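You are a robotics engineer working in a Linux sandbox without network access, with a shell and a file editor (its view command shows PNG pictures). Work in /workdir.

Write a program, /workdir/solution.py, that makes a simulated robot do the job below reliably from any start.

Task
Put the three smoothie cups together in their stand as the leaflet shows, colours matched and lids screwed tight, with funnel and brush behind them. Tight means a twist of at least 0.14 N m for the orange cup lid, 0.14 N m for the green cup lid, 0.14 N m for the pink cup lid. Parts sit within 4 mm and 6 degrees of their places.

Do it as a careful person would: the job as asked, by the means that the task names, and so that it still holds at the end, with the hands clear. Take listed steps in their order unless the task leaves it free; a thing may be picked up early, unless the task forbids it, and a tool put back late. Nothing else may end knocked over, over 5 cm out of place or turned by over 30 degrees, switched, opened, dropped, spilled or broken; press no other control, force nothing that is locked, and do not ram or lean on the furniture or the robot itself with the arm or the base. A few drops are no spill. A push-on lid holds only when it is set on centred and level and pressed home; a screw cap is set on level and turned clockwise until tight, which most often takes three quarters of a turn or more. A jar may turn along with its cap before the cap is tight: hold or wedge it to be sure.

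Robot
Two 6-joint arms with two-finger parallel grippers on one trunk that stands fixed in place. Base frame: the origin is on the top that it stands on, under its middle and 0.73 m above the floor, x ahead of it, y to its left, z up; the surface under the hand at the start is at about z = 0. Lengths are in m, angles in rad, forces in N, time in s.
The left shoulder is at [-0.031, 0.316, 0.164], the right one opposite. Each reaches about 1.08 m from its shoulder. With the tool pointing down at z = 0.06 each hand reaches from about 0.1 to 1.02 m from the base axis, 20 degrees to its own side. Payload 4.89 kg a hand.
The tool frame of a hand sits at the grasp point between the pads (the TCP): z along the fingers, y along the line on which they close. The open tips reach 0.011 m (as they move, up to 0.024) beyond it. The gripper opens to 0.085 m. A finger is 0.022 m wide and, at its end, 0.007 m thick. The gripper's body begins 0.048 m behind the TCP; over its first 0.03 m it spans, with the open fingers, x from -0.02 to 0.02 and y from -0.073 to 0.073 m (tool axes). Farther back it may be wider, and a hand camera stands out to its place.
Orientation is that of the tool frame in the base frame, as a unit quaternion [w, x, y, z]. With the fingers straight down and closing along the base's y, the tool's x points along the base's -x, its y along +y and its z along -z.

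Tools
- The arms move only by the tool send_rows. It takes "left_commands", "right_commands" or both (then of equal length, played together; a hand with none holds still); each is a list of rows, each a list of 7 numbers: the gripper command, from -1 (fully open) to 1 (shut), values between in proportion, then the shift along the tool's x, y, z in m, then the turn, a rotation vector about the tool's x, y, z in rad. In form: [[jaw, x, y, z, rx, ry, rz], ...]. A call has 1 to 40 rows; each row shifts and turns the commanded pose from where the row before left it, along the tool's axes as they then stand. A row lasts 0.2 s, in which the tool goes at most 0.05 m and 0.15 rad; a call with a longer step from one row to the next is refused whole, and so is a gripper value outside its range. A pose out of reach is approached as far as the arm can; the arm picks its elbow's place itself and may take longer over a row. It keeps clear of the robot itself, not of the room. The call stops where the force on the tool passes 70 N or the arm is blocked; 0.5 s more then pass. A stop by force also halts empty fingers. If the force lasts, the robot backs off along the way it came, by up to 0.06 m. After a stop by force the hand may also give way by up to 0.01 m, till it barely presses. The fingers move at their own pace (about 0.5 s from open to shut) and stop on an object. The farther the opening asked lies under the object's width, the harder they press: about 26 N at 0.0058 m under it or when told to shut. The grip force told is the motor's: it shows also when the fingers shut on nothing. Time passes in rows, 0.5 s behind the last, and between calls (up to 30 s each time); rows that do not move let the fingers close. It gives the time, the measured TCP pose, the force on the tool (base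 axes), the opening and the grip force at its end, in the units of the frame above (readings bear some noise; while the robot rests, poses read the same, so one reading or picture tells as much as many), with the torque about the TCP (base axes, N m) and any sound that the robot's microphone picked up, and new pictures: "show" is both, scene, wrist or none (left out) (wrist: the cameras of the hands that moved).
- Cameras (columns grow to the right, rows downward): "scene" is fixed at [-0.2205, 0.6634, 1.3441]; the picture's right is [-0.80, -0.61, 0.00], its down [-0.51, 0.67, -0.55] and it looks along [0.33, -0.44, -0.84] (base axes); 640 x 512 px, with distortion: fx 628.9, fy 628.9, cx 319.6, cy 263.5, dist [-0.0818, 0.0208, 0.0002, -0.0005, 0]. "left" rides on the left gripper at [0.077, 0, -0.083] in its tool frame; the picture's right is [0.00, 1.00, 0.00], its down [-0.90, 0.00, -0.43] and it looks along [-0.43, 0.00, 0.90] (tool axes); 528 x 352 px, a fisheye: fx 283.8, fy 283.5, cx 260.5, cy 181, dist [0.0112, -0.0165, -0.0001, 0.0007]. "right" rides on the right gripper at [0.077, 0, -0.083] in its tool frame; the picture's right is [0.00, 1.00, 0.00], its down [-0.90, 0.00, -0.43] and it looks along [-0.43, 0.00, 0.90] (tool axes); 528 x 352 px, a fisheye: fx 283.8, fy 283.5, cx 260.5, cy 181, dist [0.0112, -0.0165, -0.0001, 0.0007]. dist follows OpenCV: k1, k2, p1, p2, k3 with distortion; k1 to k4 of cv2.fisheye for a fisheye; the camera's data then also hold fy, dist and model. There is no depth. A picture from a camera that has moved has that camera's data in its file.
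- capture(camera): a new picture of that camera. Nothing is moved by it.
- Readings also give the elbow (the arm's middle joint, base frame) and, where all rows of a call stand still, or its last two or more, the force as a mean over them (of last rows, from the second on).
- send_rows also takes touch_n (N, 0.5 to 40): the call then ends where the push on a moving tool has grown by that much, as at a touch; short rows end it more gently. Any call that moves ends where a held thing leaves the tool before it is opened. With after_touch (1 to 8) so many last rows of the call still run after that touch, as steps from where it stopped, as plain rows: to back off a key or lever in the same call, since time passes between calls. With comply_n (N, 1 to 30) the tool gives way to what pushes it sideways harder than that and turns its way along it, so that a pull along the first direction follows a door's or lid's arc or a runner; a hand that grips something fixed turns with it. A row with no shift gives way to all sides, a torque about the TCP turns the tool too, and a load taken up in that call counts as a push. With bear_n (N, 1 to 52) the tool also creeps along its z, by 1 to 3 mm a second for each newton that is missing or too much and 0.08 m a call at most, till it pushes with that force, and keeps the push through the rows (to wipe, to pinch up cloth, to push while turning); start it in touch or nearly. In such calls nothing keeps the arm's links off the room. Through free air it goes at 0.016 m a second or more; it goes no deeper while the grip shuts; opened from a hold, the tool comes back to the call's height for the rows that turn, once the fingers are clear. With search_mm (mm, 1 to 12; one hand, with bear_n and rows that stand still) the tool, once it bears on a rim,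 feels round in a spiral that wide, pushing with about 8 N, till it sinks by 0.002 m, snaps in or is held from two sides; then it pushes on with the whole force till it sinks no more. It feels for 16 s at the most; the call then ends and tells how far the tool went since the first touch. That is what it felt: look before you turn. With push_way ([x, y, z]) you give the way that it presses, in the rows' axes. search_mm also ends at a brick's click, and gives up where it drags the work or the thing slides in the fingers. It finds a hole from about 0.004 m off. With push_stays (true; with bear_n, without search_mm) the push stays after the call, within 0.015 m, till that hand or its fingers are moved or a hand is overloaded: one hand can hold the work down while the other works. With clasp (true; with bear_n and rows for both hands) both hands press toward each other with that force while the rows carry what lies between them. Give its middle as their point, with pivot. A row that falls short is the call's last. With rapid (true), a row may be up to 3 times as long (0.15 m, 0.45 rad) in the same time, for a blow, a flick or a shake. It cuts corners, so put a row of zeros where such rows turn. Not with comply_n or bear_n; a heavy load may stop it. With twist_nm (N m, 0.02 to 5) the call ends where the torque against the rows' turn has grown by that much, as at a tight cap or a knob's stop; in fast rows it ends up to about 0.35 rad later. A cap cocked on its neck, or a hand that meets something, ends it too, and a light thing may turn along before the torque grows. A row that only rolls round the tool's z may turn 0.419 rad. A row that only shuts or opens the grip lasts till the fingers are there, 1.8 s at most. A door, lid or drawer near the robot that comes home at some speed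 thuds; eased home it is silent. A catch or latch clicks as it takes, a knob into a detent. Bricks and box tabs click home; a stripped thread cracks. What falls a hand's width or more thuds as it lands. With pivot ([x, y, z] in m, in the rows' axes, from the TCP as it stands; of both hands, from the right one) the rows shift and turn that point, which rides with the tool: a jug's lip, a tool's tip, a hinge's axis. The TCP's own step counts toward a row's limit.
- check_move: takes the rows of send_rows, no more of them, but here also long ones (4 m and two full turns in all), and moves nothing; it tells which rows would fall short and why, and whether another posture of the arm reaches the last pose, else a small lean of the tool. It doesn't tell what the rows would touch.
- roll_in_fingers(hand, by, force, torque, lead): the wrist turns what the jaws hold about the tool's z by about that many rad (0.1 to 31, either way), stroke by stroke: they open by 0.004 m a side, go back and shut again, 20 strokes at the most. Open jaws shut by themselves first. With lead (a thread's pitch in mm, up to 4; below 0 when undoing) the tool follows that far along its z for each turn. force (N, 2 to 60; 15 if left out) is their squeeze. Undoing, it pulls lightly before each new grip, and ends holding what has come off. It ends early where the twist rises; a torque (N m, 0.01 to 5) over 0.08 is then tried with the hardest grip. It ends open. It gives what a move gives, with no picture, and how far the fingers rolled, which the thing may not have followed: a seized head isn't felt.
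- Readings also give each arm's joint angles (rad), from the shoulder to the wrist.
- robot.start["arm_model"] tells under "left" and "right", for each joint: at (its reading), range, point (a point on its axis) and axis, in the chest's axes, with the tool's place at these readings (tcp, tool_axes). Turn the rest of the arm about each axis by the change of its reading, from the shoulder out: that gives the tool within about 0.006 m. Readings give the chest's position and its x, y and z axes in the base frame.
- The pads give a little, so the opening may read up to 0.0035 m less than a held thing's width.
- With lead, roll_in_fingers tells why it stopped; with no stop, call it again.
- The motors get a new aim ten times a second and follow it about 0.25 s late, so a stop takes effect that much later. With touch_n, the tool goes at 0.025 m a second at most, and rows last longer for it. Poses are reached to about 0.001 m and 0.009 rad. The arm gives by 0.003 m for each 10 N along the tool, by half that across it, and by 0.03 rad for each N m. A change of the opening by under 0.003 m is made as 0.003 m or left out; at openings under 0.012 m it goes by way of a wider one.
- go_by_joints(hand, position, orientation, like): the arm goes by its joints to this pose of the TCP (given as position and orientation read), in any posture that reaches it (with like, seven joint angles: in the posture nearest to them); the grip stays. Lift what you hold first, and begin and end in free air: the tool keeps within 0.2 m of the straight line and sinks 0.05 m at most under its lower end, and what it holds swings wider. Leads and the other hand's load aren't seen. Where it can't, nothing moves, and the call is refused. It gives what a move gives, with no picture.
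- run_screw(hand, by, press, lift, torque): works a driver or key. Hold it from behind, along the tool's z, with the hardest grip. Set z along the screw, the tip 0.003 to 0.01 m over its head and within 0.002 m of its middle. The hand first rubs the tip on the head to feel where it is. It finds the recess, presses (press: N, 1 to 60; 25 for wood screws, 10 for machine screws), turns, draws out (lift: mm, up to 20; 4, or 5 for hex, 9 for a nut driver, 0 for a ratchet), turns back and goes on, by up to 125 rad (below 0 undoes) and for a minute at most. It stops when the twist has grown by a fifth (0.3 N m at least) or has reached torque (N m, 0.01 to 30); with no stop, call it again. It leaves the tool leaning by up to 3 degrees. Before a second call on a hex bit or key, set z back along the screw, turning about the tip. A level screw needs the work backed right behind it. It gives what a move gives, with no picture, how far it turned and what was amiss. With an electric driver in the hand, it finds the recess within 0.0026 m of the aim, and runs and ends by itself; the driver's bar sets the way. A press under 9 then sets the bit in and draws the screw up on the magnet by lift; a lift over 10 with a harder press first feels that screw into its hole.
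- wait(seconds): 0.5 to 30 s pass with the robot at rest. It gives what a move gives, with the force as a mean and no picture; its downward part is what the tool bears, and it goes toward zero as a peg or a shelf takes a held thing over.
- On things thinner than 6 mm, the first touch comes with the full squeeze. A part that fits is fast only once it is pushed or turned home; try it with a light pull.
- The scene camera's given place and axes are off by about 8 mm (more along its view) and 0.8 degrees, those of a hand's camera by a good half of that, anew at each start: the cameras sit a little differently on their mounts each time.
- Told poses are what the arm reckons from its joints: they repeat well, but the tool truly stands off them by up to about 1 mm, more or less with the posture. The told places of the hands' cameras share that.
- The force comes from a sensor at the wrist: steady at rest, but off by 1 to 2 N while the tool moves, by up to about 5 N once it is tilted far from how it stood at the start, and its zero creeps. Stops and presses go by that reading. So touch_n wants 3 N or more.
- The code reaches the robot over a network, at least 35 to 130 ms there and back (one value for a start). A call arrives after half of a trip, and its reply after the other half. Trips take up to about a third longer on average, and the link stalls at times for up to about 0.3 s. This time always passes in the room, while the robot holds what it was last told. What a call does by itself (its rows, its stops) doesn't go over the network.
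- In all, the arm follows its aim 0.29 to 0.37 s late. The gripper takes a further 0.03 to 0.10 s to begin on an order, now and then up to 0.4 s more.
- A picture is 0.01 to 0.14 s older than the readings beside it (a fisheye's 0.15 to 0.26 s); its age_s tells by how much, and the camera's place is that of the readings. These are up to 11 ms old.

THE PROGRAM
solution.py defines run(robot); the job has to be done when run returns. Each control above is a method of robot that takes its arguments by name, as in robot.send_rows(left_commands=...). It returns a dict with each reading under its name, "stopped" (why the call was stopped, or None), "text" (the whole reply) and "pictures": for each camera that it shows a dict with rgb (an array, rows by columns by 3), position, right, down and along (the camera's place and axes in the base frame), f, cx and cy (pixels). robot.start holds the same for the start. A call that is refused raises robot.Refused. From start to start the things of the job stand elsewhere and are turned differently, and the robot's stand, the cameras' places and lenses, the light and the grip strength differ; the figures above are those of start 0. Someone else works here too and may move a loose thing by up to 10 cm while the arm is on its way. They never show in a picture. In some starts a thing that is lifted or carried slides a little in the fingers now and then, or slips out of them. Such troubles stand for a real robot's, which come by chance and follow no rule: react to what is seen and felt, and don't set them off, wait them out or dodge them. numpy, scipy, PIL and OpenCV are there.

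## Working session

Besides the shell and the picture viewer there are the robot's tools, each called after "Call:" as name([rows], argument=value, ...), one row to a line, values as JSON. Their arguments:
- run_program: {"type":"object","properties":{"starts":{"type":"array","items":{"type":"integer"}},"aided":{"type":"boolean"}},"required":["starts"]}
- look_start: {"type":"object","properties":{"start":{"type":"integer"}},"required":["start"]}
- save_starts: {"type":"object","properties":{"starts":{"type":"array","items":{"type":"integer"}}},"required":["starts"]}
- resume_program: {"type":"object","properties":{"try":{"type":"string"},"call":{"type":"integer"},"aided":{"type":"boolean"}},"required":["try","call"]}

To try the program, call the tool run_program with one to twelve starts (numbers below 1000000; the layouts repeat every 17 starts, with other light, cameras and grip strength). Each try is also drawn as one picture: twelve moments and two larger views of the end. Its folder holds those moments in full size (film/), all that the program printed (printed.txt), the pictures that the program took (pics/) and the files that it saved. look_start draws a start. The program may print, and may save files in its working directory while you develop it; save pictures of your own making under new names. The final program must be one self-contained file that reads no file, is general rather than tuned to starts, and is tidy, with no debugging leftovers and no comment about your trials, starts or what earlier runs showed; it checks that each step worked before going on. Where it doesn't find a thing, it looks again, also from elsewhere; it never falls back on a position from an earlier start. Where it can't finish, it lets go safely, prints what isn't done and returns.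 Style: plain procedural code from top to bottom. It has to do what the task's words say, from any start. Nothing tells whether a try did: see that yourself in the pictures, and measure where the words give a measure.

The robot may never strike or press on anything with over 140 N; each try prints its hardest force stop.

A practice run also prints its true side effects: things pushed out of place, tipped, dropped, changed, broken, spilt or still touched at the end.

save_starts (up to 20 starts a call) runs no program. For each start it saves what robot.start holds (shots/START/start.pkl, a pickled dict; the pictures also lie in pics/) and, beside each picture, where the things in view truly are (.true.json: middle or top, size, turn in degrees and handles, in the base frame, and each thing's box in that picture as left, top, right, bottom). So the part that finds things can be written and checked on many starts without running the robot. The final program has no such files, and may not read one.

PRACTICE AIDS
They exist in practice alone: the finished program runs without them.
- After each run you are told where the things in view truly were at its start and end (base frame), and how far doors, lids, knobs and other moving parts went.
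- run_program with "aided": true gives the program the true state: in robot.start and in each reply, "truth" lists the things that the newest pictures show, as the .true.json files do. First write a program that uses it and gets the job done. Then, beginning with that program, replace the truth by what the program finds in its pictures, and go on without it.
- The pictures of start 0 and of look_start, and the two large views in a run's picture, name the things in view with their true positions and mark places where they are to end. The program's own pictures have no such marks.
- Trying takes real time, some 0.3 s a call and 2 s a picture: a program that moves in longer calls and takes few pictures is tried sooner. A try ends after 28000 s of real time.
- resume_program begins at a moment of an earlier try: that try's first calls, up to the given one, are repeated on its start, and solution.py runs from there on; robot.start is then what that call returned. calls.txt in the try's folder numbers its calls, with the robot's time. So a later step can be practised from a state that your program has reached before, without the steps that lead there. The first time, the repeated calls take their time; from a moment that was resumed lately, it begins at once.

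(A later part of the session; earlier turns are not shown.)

```bash
cd /workdir && ls -la . src tmp runs | head -150 && wc -l src/*.py && cat src/a_geom.py
```

```text
.:
total 104
drwxr-xr-x  8 agent agent  4096 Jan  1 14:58 .
drwxr-xr-x 22 root  root   4096 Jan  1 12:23 ..
-rw-r--r--  1 agent agent  1274 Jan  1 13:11 e1.py
-rw-r--r--  1 agent agent  2485 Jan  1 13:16 e2.py
-rw-r--r--  1 agent agent  2856 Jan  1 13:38 e3.py
-rw-r--r--  1 agent agent  1158 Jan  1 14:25 e4.py
-rw-r--r--  1 agent agent  2557 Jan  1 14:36 e5.py
-rw-r--r--  1 agent agent   760 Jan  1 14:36 kin0.py
-rw-r--r--  1 agent agent  1499 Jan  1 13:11 lib0.py
drwxr-xr-x  2 agent agent  4096 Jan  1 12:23 pics
drwxr-xr-x 30 agent agent  4096 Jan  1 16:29 runs
drwxr-xr-x 19 agent agent  4096 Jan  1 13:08 shots
-rw-r--r--  1 agent agent 36208 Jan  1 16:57 solution.py
drwxr-xr-x  2 agent agent  4096 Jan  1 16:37 src
drwxr-xr-x  3 agent agent  4096 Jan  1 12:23 start0
drwxr-xr-x  2 agent agent  4096 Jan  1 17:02 tmp
-rw-r--r--  1 agent agent  4975 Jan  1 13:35 vis0.py

runs:
total 120
drwxr-xr-x 30 agent agent 4096 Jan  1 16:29 .
drwxr-xr-x  8 agent agent 4096 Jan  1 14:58 ..
drwxr-xr-x  4 agent agent 4096 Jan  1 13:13 002_start0
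drwxr-xr-x  4 agent agent 4096 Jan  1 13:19 003_start0
drwxr-xr-x  4 agent agent 4096 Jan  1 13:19 003_start8
drwxr-xr-x  4 agent agent 4096 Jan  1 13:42 004_start0
drwxr-xr-x  4 agent agent 4096 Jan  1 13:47 005_start0
drwxr-xr-x  4 agent agent 4096 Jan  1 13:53 006_start0
drwxr-xr-x  4 agent agent 4096 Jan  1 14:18 007_start0
drwxr-xr-x  4 agent agent 4096 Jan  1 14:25 008_start0
drwxr-xr-x  4 agent agent 4096 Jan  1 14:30 009_start0
drwxr-xr-x  4 agent agent 4096 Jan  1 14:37 010_start0
drwxr-xr-x  4 agent agent 4096 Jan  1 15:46 011_start0
drwxr-xr-x  4 agent agent 4096 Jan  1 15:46 011_start14
drwxr-xr-x  4 agent agent 4096 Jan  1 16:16 012_start1
drwxr-xr-x  4 agent agent 4096 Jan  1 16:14 012_start10
drwxr-xr-x  4 agent agent 4096 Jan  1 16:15 012_start11
drwxr-xr-x  4 agent agent 4096 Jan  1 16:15 012_start12
drwxr-xr-x  4 agent agent 4096 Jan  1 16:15 012_start2
drwxr-xr-x  4 agent agent 4096 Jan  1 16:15 012_start3
drwxr-xr-x  4 agent agent 4096 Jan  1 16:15 012_start4
drwxr-xr-x  4 agent agent 4096 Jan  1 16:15 012_start5
drwxr-xr-x  4 agent agent 4096 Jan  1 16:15 012_start6
drwxr-xr-x  4 agent agent 4096 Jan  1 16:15 012_start7
drwxr-xr-x  4 agent agent 4096 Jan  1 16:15 012_start8
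drwxr-xr-x  4 agent agent 4096 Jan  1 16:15 012_start9
drwxr-xr-x  3 agent agent 4096 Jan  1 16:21 013_start10
drwxr-xr-x  3 agent agent 4096 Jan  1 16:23 014_start10
drwxr-xr-x  3 agent agent 4096 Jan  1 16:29 015_start10
drwxr-xr-x  3 agent agent 4096 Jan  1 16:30 016_start10

src:
total 72
drwxr-xr-x 2 agent agent  4096 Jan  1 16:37 .
drwxr-xr-x 8 agent agent  4096 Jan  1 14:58 ..
-rw-r--r-- 1 agent agent 12328 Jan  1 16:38 a_geom.py
-rw-r--r-- 1 agent agent  8510 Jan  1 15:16 b_plan.py
-rw-r--r-- 1 agent agent  3099 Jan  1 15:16 c_move.py
-rw-r--r-- 1 agent agent 15255 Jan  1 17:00 d_see.py
-rw-r--r-- 1 agent agent 12451 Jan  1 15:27 dev_aided.py
-rw-r--r-- 1 agent agent     0 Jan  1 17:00 e_parts.py

tmp:
total 2548
drwxr-xr-x 2 agent agent    4096 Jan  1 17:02 .
drwxr-xr-x 8 agent agent    4096 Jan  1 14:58 ..
-rw-r--r-- 1 agent agent  626657 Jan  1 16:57 a.png
-rw-r--r-- 1 agent agent 1665491 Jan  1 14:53 b.png
-rw-r--r-- 1 agent agent    3276 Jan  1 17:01 cal.pkl
-rw-r--r-- 1 agent agent    2467 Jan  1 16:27 chk.py
-rw-r--r-- 1 agent agent     774 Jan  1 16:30 data.py
-rw-r--r-- 1 agent agent     536 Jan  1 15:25 dbg.py
-rw-r--r-- 1 agent agent   34106 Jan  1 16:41 det0.pkl
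-rw-r--r-- 1 agent agent   34106 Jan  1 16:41 det1.pkl
-rw-r--r-- 1 agent agent     325 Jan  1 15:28 f1.txt
-rw-r--r-- 1 agent agent     327 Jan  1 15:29 f2.txt
-rw-r--r-- 1 agent agent    3253 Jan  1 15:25 fake.py
-rw-r--r-- 1 agent agent     965 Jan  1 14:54 g1.py
-rw-r--r-- 1 agent agent    1004 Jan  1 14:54 g2.py
-rw-r--r-- 1 agent agent    1207 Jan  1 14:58 g3.py
-rw-r--r-- 1 agent agent     854 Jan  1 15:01 g4.py
-rw-r--r-- 1 agent agent    2238 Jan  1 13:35 geo1.pkl
-rw-r--r-- 1 agent agent    1615 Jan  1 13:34 geo1.py
-rw-r--r-- 1 agent agent     669 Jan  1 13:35 geo2.py
-rw-r--r-- 1 agent agent    1562 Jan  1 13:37 geo3.py
-rw-r--r-- 1 agent agent   23360 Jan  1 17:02 hand0.pkl
-rw-r--r-- 1 agent agent   24333 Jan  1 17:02 hand1.pkl
-rw-r--r-- 1 agent agent     631 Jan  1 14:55 lay.py
-rw-r--r-- 1 agent agent     594 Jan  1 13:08 mont.py
-rw-r--r-- 1 agent agent     973 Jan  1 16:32 moves.py
-rw-r--r-- 1 agent agent     899 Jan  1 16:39 o1.txt
-rw-r--r-- 1 agent agent     797 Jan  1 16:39 o2.txt
-rw-r--r-- 1 agent agent     735 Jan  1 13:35 side.py
-rw-r--r-- 1 agent agent   36208 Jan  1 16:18 sol_aided012.py
-rw-r--r-- 1 agent agent   12337 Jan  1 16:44 spot.pkl
-rw-r--r-- 1 agent agent     504 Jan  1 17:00 t_cal.py
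-rw-r--r-- 1 agent agent    1992 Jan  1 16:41 t_cal2.py
-rw-r--r-- 1 agent agent    2352 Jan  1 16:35 t_col.py
-rw-r--r-- 1 agent agent    1232 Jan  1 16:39 t_det.py
-rw-r--r-- 1 agent agent     646 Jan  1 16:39 t_det2.py
-rw-r--r-- 1 agent agent    2806 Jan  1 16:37 t_dim.py
-rw-r--r-- 1 agent agent    1484 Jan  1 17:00 t_hand.py
-rw-r--r-- 1 agent agent     528 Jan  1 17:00 t_hand2.py
-rw-r--r-- 1 agent agent    1952 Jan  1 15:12 t_plan.py
-rw-r--r-- 1 agent agent    1076 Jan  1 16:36 t_zoom.py
-rw-r--r-- 1 agent agent    1438 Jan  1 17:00 vx.py
  255 src/a_geom.py
  173 src/b_plan.py
   73 src/c_move.py
  298 src/d_see.py
  192 src/dev_aided.py
    0 src/e_parts.py
  991 total
import numpy as np
import cv2
from scipy.optimize import least_squares
from scipy.spatial.transform import Rotation

HANDS = ('left', 'right')
OTHER = {'left': 'right', 'right': 'left'}
SIDE = {'left': -1, 'right': 1}
COLOURS = ('orange', 'green', 'pink')
UP = np.array([0.0, 0.0, 1.0])

# The arms. Joints: pan, lift, elbow, wrist flex, wrist swing, wrist roll.
UPPER_ARM, FOREARM, WRIST_SIDE, WRIST_LINK, HAND_LENGTH = 0.425, 0.392, 0.134, 0.1, 0.242
JOINT_LOW = np.array([-2.9, -1.55, 0.3, -1.0, 0.5, -2.85])
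JOINT_HIGH = np.array([2.9, 1.85, 2.76, 4.6, 2.64, 2.85])
OPEN = 0.085

# The room: wall, shelf above the table, camera mast (from, to, radius).
WALL_X, SHELF_X, SHELF_Z = 0.72, 0.36, 0.715
MAST = [((0, 0, 0), (0, 0, 0.09), 0.05), ((0.05, 0, 0.09), (-0.12, 0, 0.09), 0.035),
        ((0, 0, 0.1), (-0.17, 0, 0.76), 0.03), ((-0.2, 0, 0.85), (-0.04, 0, 0.85), 0.1)]

# The parts, upright, as tubes (from height, to height, inner radius, outer radius).
BODY = {'cup': [(0.048, 0.115, 0.03, 0.033), (0, 0.048, 0, 0.029)],
        'grid': [(0, 0.004, 0, 0.0285), (0, 0.032, 0, 0.011)],
        'lid': [(0, 0.016, 0, 0.037), (0, 0.038, 0, 0.0216)],
        'funnel': [(0.03, 0.054, 0.024, 0.029), (0, 0.03, 0, 0.02)],
        'straw': [(0, 0.172, 0, 0.0055)],
        'brush': [(0, 0.154, 0, 0.0058)]}
# How a part is held: its width there, and how far above its foot the fingertips stay.
GRIP = {'cup': (0.066, 0.092), 'grid': (0.022, 0.014), 'lid': (0.043, 0.019),
        'funnel': (0.058, 0.038), 'straw': (0.011, 0.143), 'brush': (0.0115, 0.058)}
# Height of a part's foot where it enters its seat, and where it rests in it.
ENTRY = {'cup': 0.041, 'grid': 0.13, 'lid': 0.13, 'funnel': 0.042, 'straw': 0.156, 'brush': 0.051}
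SEATED = {'cup': 0.015, 'grid': 0.107, 'lid': 0.123, 'funnel': 0.015, 'straw': 0.021, 'brush': 0.015}
# Places on the stand (along it, toward its back).
RINGS = ((0.09, -0.017), (0.0, -0.017), (-0.09, -0.017))
PEG, SOCKET = (0.045, 0.053), (-0.045, 0.053)

arms = {}
things = {}
scene = {}


# ---------------------------------------------------------------- geometry

def unit(v):
    return v / np.linalg.norm(v, axis=-1, keepdims=True)


def heading(angle):
    return np.stack([np.cos(angle), np.sin(angle), np.zeros_like(angle)], -1)


def upright_frame(axis):
    """A rotation that takes the vertical to this axis."""
    across = np.cross(UP, axis)
    if np.linalg.norm(across) < 1e-6:
        return np.diag([1.0, np.sign(axis[2]), np.sign(axis[2])])
    return Rotation.from_rotvec(unit(across) * np.arccos(np.clip(axis[2], -1, 1))).as_matrix()


def tool_down(yaw, pitch=0.0):
    """Tool axes for fingers that point down, leaning by pitch toward the heading yaw."""
    ahead = heading(np.asarray(yaw, float))
    pitch = np.asarray(pitch, float)[..., None]
    z = np.sin(pitch) * ahead - np.cos(pitch) * UP
    x = -np.cos(pitch) * ahead - np.sin(pitch) * UP
    return np.stack([x, np.cross(z, x), z], -1)


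def on_stand(place, z, stand=None):
    x, y, angle = scene['stand'] if stand is None else stand
    return np.array([x, y, z]) + place[0] * heading(angle + np.pi / 2) + place[1] * heading(angle)


def height_of(kind):
    return max(top for _, top, _, _ in BODY[kind])


# ---------------------------------------------------------------- kinematics

def solve_joints(hand, p, R):
    """Joint angles for tool poses; NaN where a pose is out of reach."""
    side, z = SIDE[hand], R[..., 2]
    wrist = p - HAND_LENGTH * z - arms[hand]['base']
    with np.errstate(invalid='ignore', divide='ignore'):
        pan = np.arctan2(wrist[..., 1], wrist[..., 0])
        pan = pan - side * np.arcsin(WRIST_SIDE / np.hypot(wrist[..., 0], wrist[..., 1]))
        ahead = heading(pan)
        inward = side * np.cross(UP, ahead)
        link = unit(side * np.cross(z, inward))
        end = wrist - WRIST_LINK * link
        out, up = np.sum(end * ahead, -1), end[..., 2]
        elbow = np.arccos((out ** 2 + up ** 2 - UPPER_ARM ** 2 - FOREARM ** 2) / (2 * UPPER_ARM * FOREARM))
        lift = np.arctan2(out, up) - np.arctan2(FOREARM * np.sin(elbow), UPPER_ARM + FOREARM * np.cos(elbow))
        droop = np.arctan2(-link[..., 2], np.sum(link * ahead, -1))
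        roll = np.arctan2(np.sum(np.cross(-link, R[..., 0]) * z, -1), -np.sum(link * R[..., 0], -1))
        return np.stack([side * pan, lift, elbow, lift + elbow - droop,
                         np.arccos(np.sum(z * inward, -1)), side * roll], -1)


def arm_frames(hand, q):
    """Tool pose, and the points and directions along the arm, for joint angles q."""
    side = SIDE[hand]
    ahead = heading(side * q[..., 0])
    inward = side * np.cross(UP, ahead)
    lift, bend, flex, swing, roll = (q[..., i, None] for i in range(1, 6))
    elbow = arms[hand]['base'] + UPPER_ARM * (np.sin(lift) * ahead + np.cos(lift) * UP)
    end = elbow + FOREARM * (np.sin(lift + bend) * ahead + np.cos(lift + bend) * UP)
    droop = lift + bend - flex
    link = np.cos(droop) * ahead - np.sin(droop) * UP
    z = np.cos(swing) * inward - np.sin(swing) * (np.sin(droop) * ahead + np.cos(droop) * UP)
    x = -np.cos(roll) * link - side * np.sin(roll) * np.cross(z, link)
    p = end + WRIST_SIDE * inward + WRIST_LINK * link + HAND_LENGTH * z
    return p, np.stack([x, np.cross(z, x), z], -1), (inward, elbow, end, link)


def joints_now(hand):
    return solve_joints(hand, *arms[hand]['aim'])


def finger_reach(gap):
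    """How far the fingertips stand out beyond the TCP."""
    return np.sqrt(0.0572 ** 2 - (gap / 2 - 0.005) ** 2) - 0.0322


# ---------------------------------------------------------------- clearance

SHOULDER_BALLS, WRIST_BALLS, LIMB_BALLS = 14, 28, 37


def hand_balls(gap):
    """Balls (x, y, z, radius) in the tool frame that fill the gripper and its camera."""
    tip, half = finger_reach(gap), gap / 2
    balls = [(0.08, 0, -0.098, 0.021), (0.05, 0, -0.115, 0.012), (-0.043, 0, -0.093, 0.019),
             (-0.043, 0, -0.112, 0.019), (0, 0, -0.125, 0.04), (0, 0, -0.155, 0.041), (0, 0, -0.185, 0.041)]
    for s in (-1, 1):
        balls += [(x, s * (half + 0.0035), tip - 0.003, 0.004) for x in (-0.008, 0, 0.008)]
        balls += [(x, s * (half + 0.006), tip - back, 0.007) for x in (-0.005, 0.005) for back in (0.013, 0.023, 0.034)]
        balls += [(0, s * (half + 0.018), tip - 0.052, 0.015), (0, s * (half / 2 + 0.036), tip / 2 - 0.066, 0.017),
                  (0, s * 0.055, tip - 0.094, 0.016), (0, s * 0.025, -0.09, 0.024)]
        balls += [(x, s * 0.01, -0.06, 0.013) for x in (-0.008, 0.008)]
    return np.array(balls)


def load_balls(kind, foot, axis):
    """Balls in the tool frame that outline a held part."""
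    frame, balls = upright_frame(axis), []
    for low, high, _, radius in BODY[kind]:
        if radius < 0.012:
            centres = np.arange(low + 0.005, high, 0.012)[:, None] * UP
        else:
            rim = heading(np.arange(10) * np.pi / 5) * (radius - 0.006)
            centres = np.vstack([rim + z * UP for z in np.arange(low + 0.006, max(high, 0.007), 0.025)])
        balls += [(*(foot + frame @ c), 0.008) for c in centres]
    return np.array(balls)


def arm_balls(hand, q, gap, load=None):
    """Balls that fill the arm at joint angles q, from the shoulder out to the hand and its load."""
    p, R, (inward, elbow, end, link) = arm_frames(hand, q)
    base = arms[hand]['base'] + 0 * p
    wrist = p - HAND_LENGTH * R[..., 2]
    limbs = [(base + 0.06 * inward, base + 0.158 * inward, 0.061, 4),
             (base + 0.138 * inward, elbow + 0.138 * inward, 0.052, 10),
             (elbow + 0.02 * inward, elbow + 0.15 * inward, 0.062, 4),
             (elbow + 0.007 * inward, end + 0.007 * inward, 0.042, 10),
             (end - 0.015 * inward, end + 0.127 * inward, 0.044, 4),
             (wrist - 0.115 * link, wrist - 0.03 * link, 0.044, 3),
             (wrist - 0.02 * R[..., 2], wrist + 0.02 * R[..., 2], 0.044, 2)]
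    centres = [a + t * (b - a) for a, b, _, n in limbs for t in np.linspace(0, 1, n)]
    radii = [r for _, _, r, n in limbs for _ in range(n)]
    own = hand_balls(gap) if load is None else np.vstack([hand_balls(gap), load])
    carried = p[..., None, :] + own[:, :3] @ np.swapaxes(R, -1, -2)
    return np.concatenate([np.stack(centres, -2), carried], -2), np.concatenate([radii, own[:, 3]])


def tube(start, end, inner, outer):
    start, end = np.array(start, float), np.array(end, float)
    return (*start, *unit(end - start), np.linalg.norm(end - start), inner or -1.0, outer)


def part_tubes(kind, foot, axis=UP):
    return [tube(foot + low * axis, foot + high * axis, inner, outer) for low, high, inner, outer in BODY[kind]]


def stand_tubes(stand):
    tubes = [tube(on_stand(at, 0, stand), on_stand(at, 0.041, stand), 0.0302, 0.038) for at in RINGS]
    tubes += [tube(on_stand(PEG, 0, stand), on_stand(PEG, 0.042, stand), 0, 0.0131),
              tube(on_stand(SOCKET, 0, stand), on_stand(SOCKET, 0.051, stand), 0, 0.014)]
    return tubes + [tube(on_stand((u, 0), 0, stand), on_stand((u, 0), 0.015, stand), 0, 0.085) for u in (-0.06, 0, 0.06)]


def obstacles(without=()):
    """Everything known on the table, as tubes."""
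    tubes = [tube(foot, foot + 0.045 * UP, 0.0065, 0.0095) for foot in scene['holders']]
    if 'stand' in scene:
        tubes += stand_tubes(scene['stand'])
    for name, thing in things.items():
        if name not in without and thing['foot'] is not None:
            tubes += part_tubes(thing['kind'], thing['foot'], thing['axis'])
    return tubes


def tube_distance(points, tubes):
    """Distance from each point to the nearest of the tubes."""
    if not tubes:
        return np.ones(points.shape[:-1])
    tubes = np.array(tubes)
    along = points @ tubes[:, 3:6].T - np.sum(tubes[:, :3] * tubes[:, 3:6], 1)
    square = np.sum(points ** 2, -1)[..., None] - 2 * points @ tubes[:, :3].T + np.sum(tubes[:, :3] ** 2, 1)
    radial = np.sqrt(np.maximum(square - along ** 2, 0))
    a = np.maximum(-along, along - tubes[:, 6])
    r = np.maximum(radial - tubes[:, 8], tubes[:, 7] - radial)
    return (np.hypot(np.maximum(a, 0), np.maximum(r, 0)) + np.minimum(np.maximum(a, r), 0)).min(-1)


def ball_distance(centres, radii, others, other_radii):
    """The narrowest gap between two sets of balls."""
    square = (np.sum(centres ** 2, -1)[..., None] + np.sum(others ** 2, -1)[..., None, :]
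              - 2 * centres @ np.swapaxes(others, -1, -2))
    return (np.sqrt(np.maximum(square, 0)) - radii[:, None] - other_radii).min((-1, -2))


def leaflet_distance(points):
    """Distance to the wedge that the leaning leaflet fills."""
    x, y, half_width = scene['leaflet']
    face = (x - points[..., 0]) * 0.89 + points[..., 2] * 0.45
    return np.maximum(np.maximum(face, points[..., 2] - 0.268), np.abs(points[..., 1] - y) - half_width)


def spare_room(hand, q, gap, tubes, margin, load=None, other_arm=None):
    """Room left beyond the safety margins for each row of joint angles; below zero is too close."""
    valid = np.all((q > JOINT_LOW) & (q < JOINT_HIGH), -1) & (q[..., 0] > arms[hand]['least_pan'])
    room = np.full(valid.shape, -1.0)
    if not valid.any():
        return room
    centres, radii = arm_balls(hand, q[valid], gap, load)
    limb = np.arange(len(radii)) < LIMB_BALLS
    x, z = centres[..., 0], centres[..., 2]
    free = np.minimum(tube_distance(centres, tubes), leaflet_distance(centres)) - np.where(limb, 0.006, margin)
    free = np.minimum(free, np.minimum(WALL_X - x, np.maximum(SHELF_X - x, SHELF_Z - z)) - 0.015)
    free = np.minimum(free, z - np.where(limb, 0, scene['floor']) - margin + 0.002)
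    mast = [tube(a, b, 0, r) for a, b, r in MAST]
    columns = [tube(arms[h]['base'] * [1, 1, 0], arms[h]['base'] + 0.06 * UP, 0, 0.066) for h in (hand, OTHER[hand])]
    free = np.minimum(free, tube_distance(centres, mast + columns[1:]) - 0.03) - radii
    outer, outer_radii = centres[:, WRIST_BALLS:], radii[WRIST_BALLS:]
    own = np.minimum(ball_distance(outer, outer_radii, centres[:, :SHOULDER_BALLS], radii[:SHOULDER_BALLS]) - 0.035,
                     (tube_distance(outer, columns[:1]) - outer_radii).min(-1) - 0.02)
    free = np.minimum(free.min(-1), own)
    if other_arm is not None:
        free = np.minimum(free, ball_distance(centres, radii, *other_arm) - 0.04)
    room[valid] = free
    return room
```

```bash
cd /workdir && cat src/b_plan.py src/c_move.py
```

```text
# ---------------------------------------------------------------- planning

TRAVEL_MARGIN, WORK_MARGIN = 0.014, 0.001
YAWS = np.arange(24) * np.pi / 12
PITCHES = np.array([0, 0.15, -0.15, 0.3, -0.3, 0.45, -0.45, 0.6, -0.6, 0.75, -0.75])


def joint_path(hand, stops):
    """Joint angles from stop to stop, close enough together to be one row apart."""
    path = [stops[0][None]]
    for a, b in zip(stops, stops[1:]):
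        p, R, _ = arm_frames(hand, np.linspace(a, b, 21))
        shift = np.linalg.norm(np.diff(p, axis=0), axis=1).max()
        turn = Rotation.from_matrix(np.swapaxes(R[:-1], 1, 2) @ R[1:]).magnitude().max()
        rows = int(20 * max(shift / 0.036, turn / 0.135, np.abs(b - a).max() / 20 / 0.16)) + 1
        path.append(np.linspace(a, b, rows + 1)[1:])
    return np.vstack(path)


def detours(hand, start, goal):
    """Lists of stops to try between two postures: none, ever higher ones, then scattered ones."""
    yield []
    (p0, p1), (R0, R1), _ = arm_frames(hand, np.array([start, goal]))
    for z in np.arange(min(p0[2], p1[2]) + 0.04, 0.47, 0.03):
        yield [solve_joints(hand, np.array([p[0], p[1], z]), R) for p, R in ((p0, R0), (p1, R1)) if p[2] < z]
    scatter = np.random.default_rng(0)
    for _ in range(80):
        yield [solve_joints(hand, p + scatter.uniform([-0.1, -0.15, 0], [0.2, 0.15, max(0.42 - p[2], 0.02)]), R)
               for p, R in ((p0, R0), (p1, R1))]


def find_route(hand, start, goal, gap, tubes, load=None, alone=False):
    """A clear joint path, or None. With alone, the other arm is taken to be out of the way."""
    other_arm = None if alone else arm_balls(OTHER[hand], joints_now(OTHER[hand]), OPEN)

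    def room(q):
        return spare_room(hand, q, gap, tubes, TRAVEL_MARGIN, load, other_arm)

    at_start, at_goal = np.minimum(room(np.array([start, goal])), 0) - 0.001
    for stops in detours(hand, start, goal):
        if not np.isfinite(stops).all():
            continue
        path = joint_path(hand, [start, *stops, goal])
        fine = np.linspace(path[:-1], path[1:], 3, endpoint=False, axis=1).reshape(-1, 6)
        p = arm_frames(hand, fine)[0]
        allowed = np.minimum(at_start * (np.linalg.norm(p - p[0], axis=1) < 0.08),
                             at_goal * (np.linalg.norm(p - p[-1], axis=1) < 0.08))
        if np.all(room(fine) >= allowed - 0.001):
            return path
    return None


def pan_range(hand, tubes, pan):
    """How far the shoulder can swing either way from this pan before its housing meets something."""
    pans = np.arange(-2.9, 2.9, 0.02)
    housing = arms[hand]['base'] + 0.158 * SIDE[hand] * np.cross(UP, heading(SIDE[hand] * pans))
    blocked = pans[(tube_distance(housing, tubes) < 0.066) & (np.abs(pans - pan) > 0.1)]
    return blocked[blocked < pan].max(initial=-np.pi), blocked[blocked > pan].min(initial=np.pi)


def parking_route(hand, busy_joints, tubes):
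    """The path that takes this arm out of the way of the other one's postures; None if there is none."""
    centres, radii = arm_balls(OTHER[hand], busy_joints, OPEN)
    swept = centres.reshape(-1, 3), np.tile(radii + 0.02, len(busy_joints))
    now, gap = joints_now(hand), arms[hand]['gap']
    if ball_distance(*arm_balls(hand, now, gap), *swept) > 0.04:
        return now[None]
    postures = np.array([[pan, lift, elbow, lift + elbow, np.pi / 2, np.clip(now[5], -2.8, 2.8)]
                         for pan in np.arange(-1.8, 0.7, 0.15)
                         for lift, elbow in ((-0.1, 1.65), (-0.45, 1.95), (-0.8, 2.05), (-0.8, 1.6), (-0.5, 1.0))])
    low, high = pan_range(hand, tubes, now[0])
    postures = postures[(postures[:, 0] > low) & (postures[:, 0] < high)]
    postures = postures[spare_room(hand, postures, gap, tubes, TRAVEL_MARGIN) > 0]
    postures = postures[ball_distance(*arm_balls(hand, postures, gap), *swept) > 0.04]
    for posture in postures[np.argsort(np.abs(postures - now).sum(1))][:4]:
        path = find_route(hand, now, posture, gap, tubes)
        if path is not None:
            return path
    return None


def nominal_hold(kind, pitch):
    """Where a part's foot and axis lie in the tool frame when it is gripped with this pitch."""
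    width, lowest = GRIP[kind]
    axis = np.array([-np.sin(pitch), 0, -np.cos(pitch)])
    pads = (finger_reach(width) - 0.011) * UP
    return pads - (lowest + 0.011 * (np.cos(pitch) + abs(np.sin(pitch)))) * axis, axis


def tool_poses(hold, foot, axis, yaws):
    """Tool poses, one for each yaw about the part's axis, that bring the held part to this foot and axis."""
    held_foot, held_axis = hold
    pitch = np.arctan2(-held_axis[0], -held_axis[2])
    R = upright_frame(axis) @ tool_down(yaws, pitch + 0 * yaws)
    return foot - R @ held_foot, R


def pick_gap(kind):
    return min(GRIP[kind][0] + 0.022, OPEN)


def release_gap(kind):
    return GRIP[kind][0] + (0.008 if kind == 'grid' else 0.012)


def hover_rise(kind):
    """How far the hand rises from its grip till the fingertips are well above the part."""
    return height_of(kind) - GRIP[kind][1] + 0.03


def seat_rise(kind, target, entry):
    """How far above its place a part is brought before it is lowered."""
    return entry - target[2] + 0.02


def pose_costs(hand, kind, hold, foot, axis, gap, rise, tubes, pans):
    """For each yaw, how awkward it is to come straight down to the part at this place; inf if it can't be done."""
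    p, R = tool_poses(hold, foot, axis, YAWS)
    q = solve_joints(hand, p + np.linspace(0, rise, 4)[:, None, None] * UP, R)
    room = spare_room(hand, q, gap, tubes, WORK_MARGIN).min(0)
    own_room = spare_room(hand, q, gap, part_tubes(kind, foot, axis), WORK_MARGIN).min(0)
    possible = (np.minimum(room, own_room) > 0) & (np.abs(q[-1, :, 5] - q[0, :, 5]) < 1.5)
    possible &= (q[0, :, 0] > pans[0]) & (q[0, :, 0] < pans[1])
    stretch = np.maximum(1.0 - q[0, :, 2], 0)
    return np.where(possible, 25 * np.maximum(0.016 - room, 0) + 0.04 * np.abs(q[0, :, 5]) + stretch, np.inf)


def transfer_options(name, target, entry, tubes, pan=None):
    """Ways (cost, hand, pitch, yaw at the part, yaw at the target) to move a part, best first."""
    kind, foot, axis = (things[name][key] for key in ('kind', 'foot', 'axis'))
    options = []
    for hand in HANDS:
        pans = pan_range(hand, tubes, joints_now(hand)[0] if pan is None else pan)
        for pitch in PITCHES:
            hold = nominal_hold(kind, pitch)
            take = pose_costs(hand, kind, hold, foot, axis, pick_gap(kind), hover_rise(kind), tubes, pans)
            if np.isinf(take).all():
                continue
            rise = max(seat_rise(kind, target, entry), hover_rise(kind))
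            give = pose_costs(hand, kind, hold, target, UP, release_gap(kind), rise, tubes, pans)
            effort = abs(pitch) + np.linalg.norm(foot - arms[hand]['base'])
            options += [(take[i] + give[j] + effort, hand, pitch, YAWS[i], YAWS[j])
                        for i, j in zip(np.argsort(take)[:3], np.argsort(give)[:3]) if take[i] + give[j] < np.inf]
    return sorted(options)


def pull_rise(kind):
    """How far a part is lifted straight up before it is carried off."""
    return 0.06 if kind in ('straw', 'brush') else 0.03


def plan_transfer(name, target, entry):
    """The best way to move a part for which there are clear paths, with the other arm's way aside."""
    kind, foot, axis = (things[name][key] for key in ('kind', 'foot', 'axis'))
    tubes = obstacles([name])
    for _, hand, pitch, take_yaw, give_yaw in transfer_options(name, target, entry, tubes)[:15]:
        hold = nominal_hold(kind, pitch)
        p, R = tool_poses(hold, foot, axis, take_yaw)
        hover, low, lifted = solve_joints(hand, p + np.outer([hover_rise(kind), 0, pull_rise(kind)], UP), R)
        p, R = tool_poses(hold, target, UP, give_yaw)
        above, seated = solve_joints(hand, p + np.outer([seat_rise(kind, target, entry), 0], UP), R)
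        approach = find_route(hand, joints_now(hand), hover, pick_gap(kind), obstacles(), alone=True)
        if approach is None:
            continue
        carry = find_route(hand, lifted, above, GRIP[kind][0], tubes, load_balls(kind, *hold), alone=True)
        if carry is None:
            continue
        aside = parking_route(OTHER[hand], np.vstack([approach[::2], carry[::2], hover, low, above, seated]), obstacles())
        if aside is not None:
            return dict(hand=hand, hold=hold, take_yaw=take_yaw, give_yaw=give_yaw, aside=aside)
    return None


# ---------------------------------------------------------------- moving

def take_readings(reply):
    for hand in HANDS:
        w, x, y, z = reply[hand + '_orientation']
        arms[hand].update(pose=(np.array(reply[hand + '_position']), Rotation.from_quat([x, y, z, w]).as_matrix()),
                          opening=reply[hand + '_finger_gap'], force=np.array(reply[hand + '_force']),
                          torque=np.array(reply[hand + '_ft_torque']))


def send(robot, hand, poses, show=None, **options):
    """Leads the tool through these poses, one row each. Returns the last reply."""
    arm = arms[hand]
    poses = list(poses) + list(poses[-1:]) * (3 if show else 0)
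    for first in range(0, len(poses), 40):
        chunk = [arm['aim']] + poses[first:first + 40]
        jaw = 1 - 2 * arm['gap'] / OPEN
        rows = [[jaw, *(R0.T @ (p1 - p0)), *Rotation.from_matrix(R0.T @ R1).as_rotvec()]
                for (p0, R0), (p1, R1) in zip(chunk, chunk[1:])]
        if show and first + 40 >= len(poses):
            options['show'] = show
        reply = robot.send_rows(**{hand + '_commands': np.array(rows).tolist()}, **options)
        take_readings(reply)
        if reply['stopped']:
            arm['aim'] = arm['pose']
            if "row's line" in reply['stopped']:
                way = unit(chunk[-1][0] - chunk[0][0])
                arm['aim'] = chunk[0][0] + way * ((arm['pose'][0] - chunk[0][0]) @ way), chunk[-1][1]
            break
        arm['aim'] = chunk[-1]
    return reply


def straight(hand, p, R=None, step=0.025):
    """Poses on the straight line from the tool's aim to this pose."""
    p0, R0 = arms[hand]['aim']
    turn = Rotation.from_matrix(R0.T @ (R0 if R is None else R)).as_rotvec()
    rows = int(max(np.linalg.norm(p - p0) / step, np.linalg.norm(turn) / 0.12)) + 1
    return [(p0 + t * (p - p0), R0 @ Rotation.from_rotvec(t * turn).as_matrix()) for t in np.arange(1, rows + 1) / rows]


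def follow(robot, hand, path, show=None):
    p, R, _ = arm_frames(hand, path)
    return send(robot, hand, list(zip(p, R)), show)


def set_gap(robot, hand, gap, show=None):
    arms[hand]['gap'] = gap
    return send(robot, hand, [arms[hand]['aim']] * 2, show)


def rise_by(robot, hand, height, show=None):
    return send(robot, hand, straight(hand, arms[hand]['aim'][0] + height * UP), show)


def step_aside(robot, hand, path):
    if len(path) > 1:
        follow(robot, hand, path)


def go_and_look(robot, hand, p, R):
    """Takes the empty hand to a pose, the other arm making way first, and returns its view; None if it can't."""
    goal, tubes = solve_joints(hand, p, R), obstacles()
    if spare_room(hand, goal[None], arms[hand]['gap'], tubes, TRAVEL_MARGIN)[0] < 0:
        return None
    path = find_route(hand, joints_now(hand), goal, arms[hand]['gap'], tubes, alone=True)
    aside = None if path is None else parking_route(OTHER[hand], np.vstack([path[::2], goal]), tubes)
    if aside is None:
        return None
    step_aside(robot, OTHER[hand], aside)
    return view_of(robot, hand, follow(robot, hand, path, 'wrist'))
```

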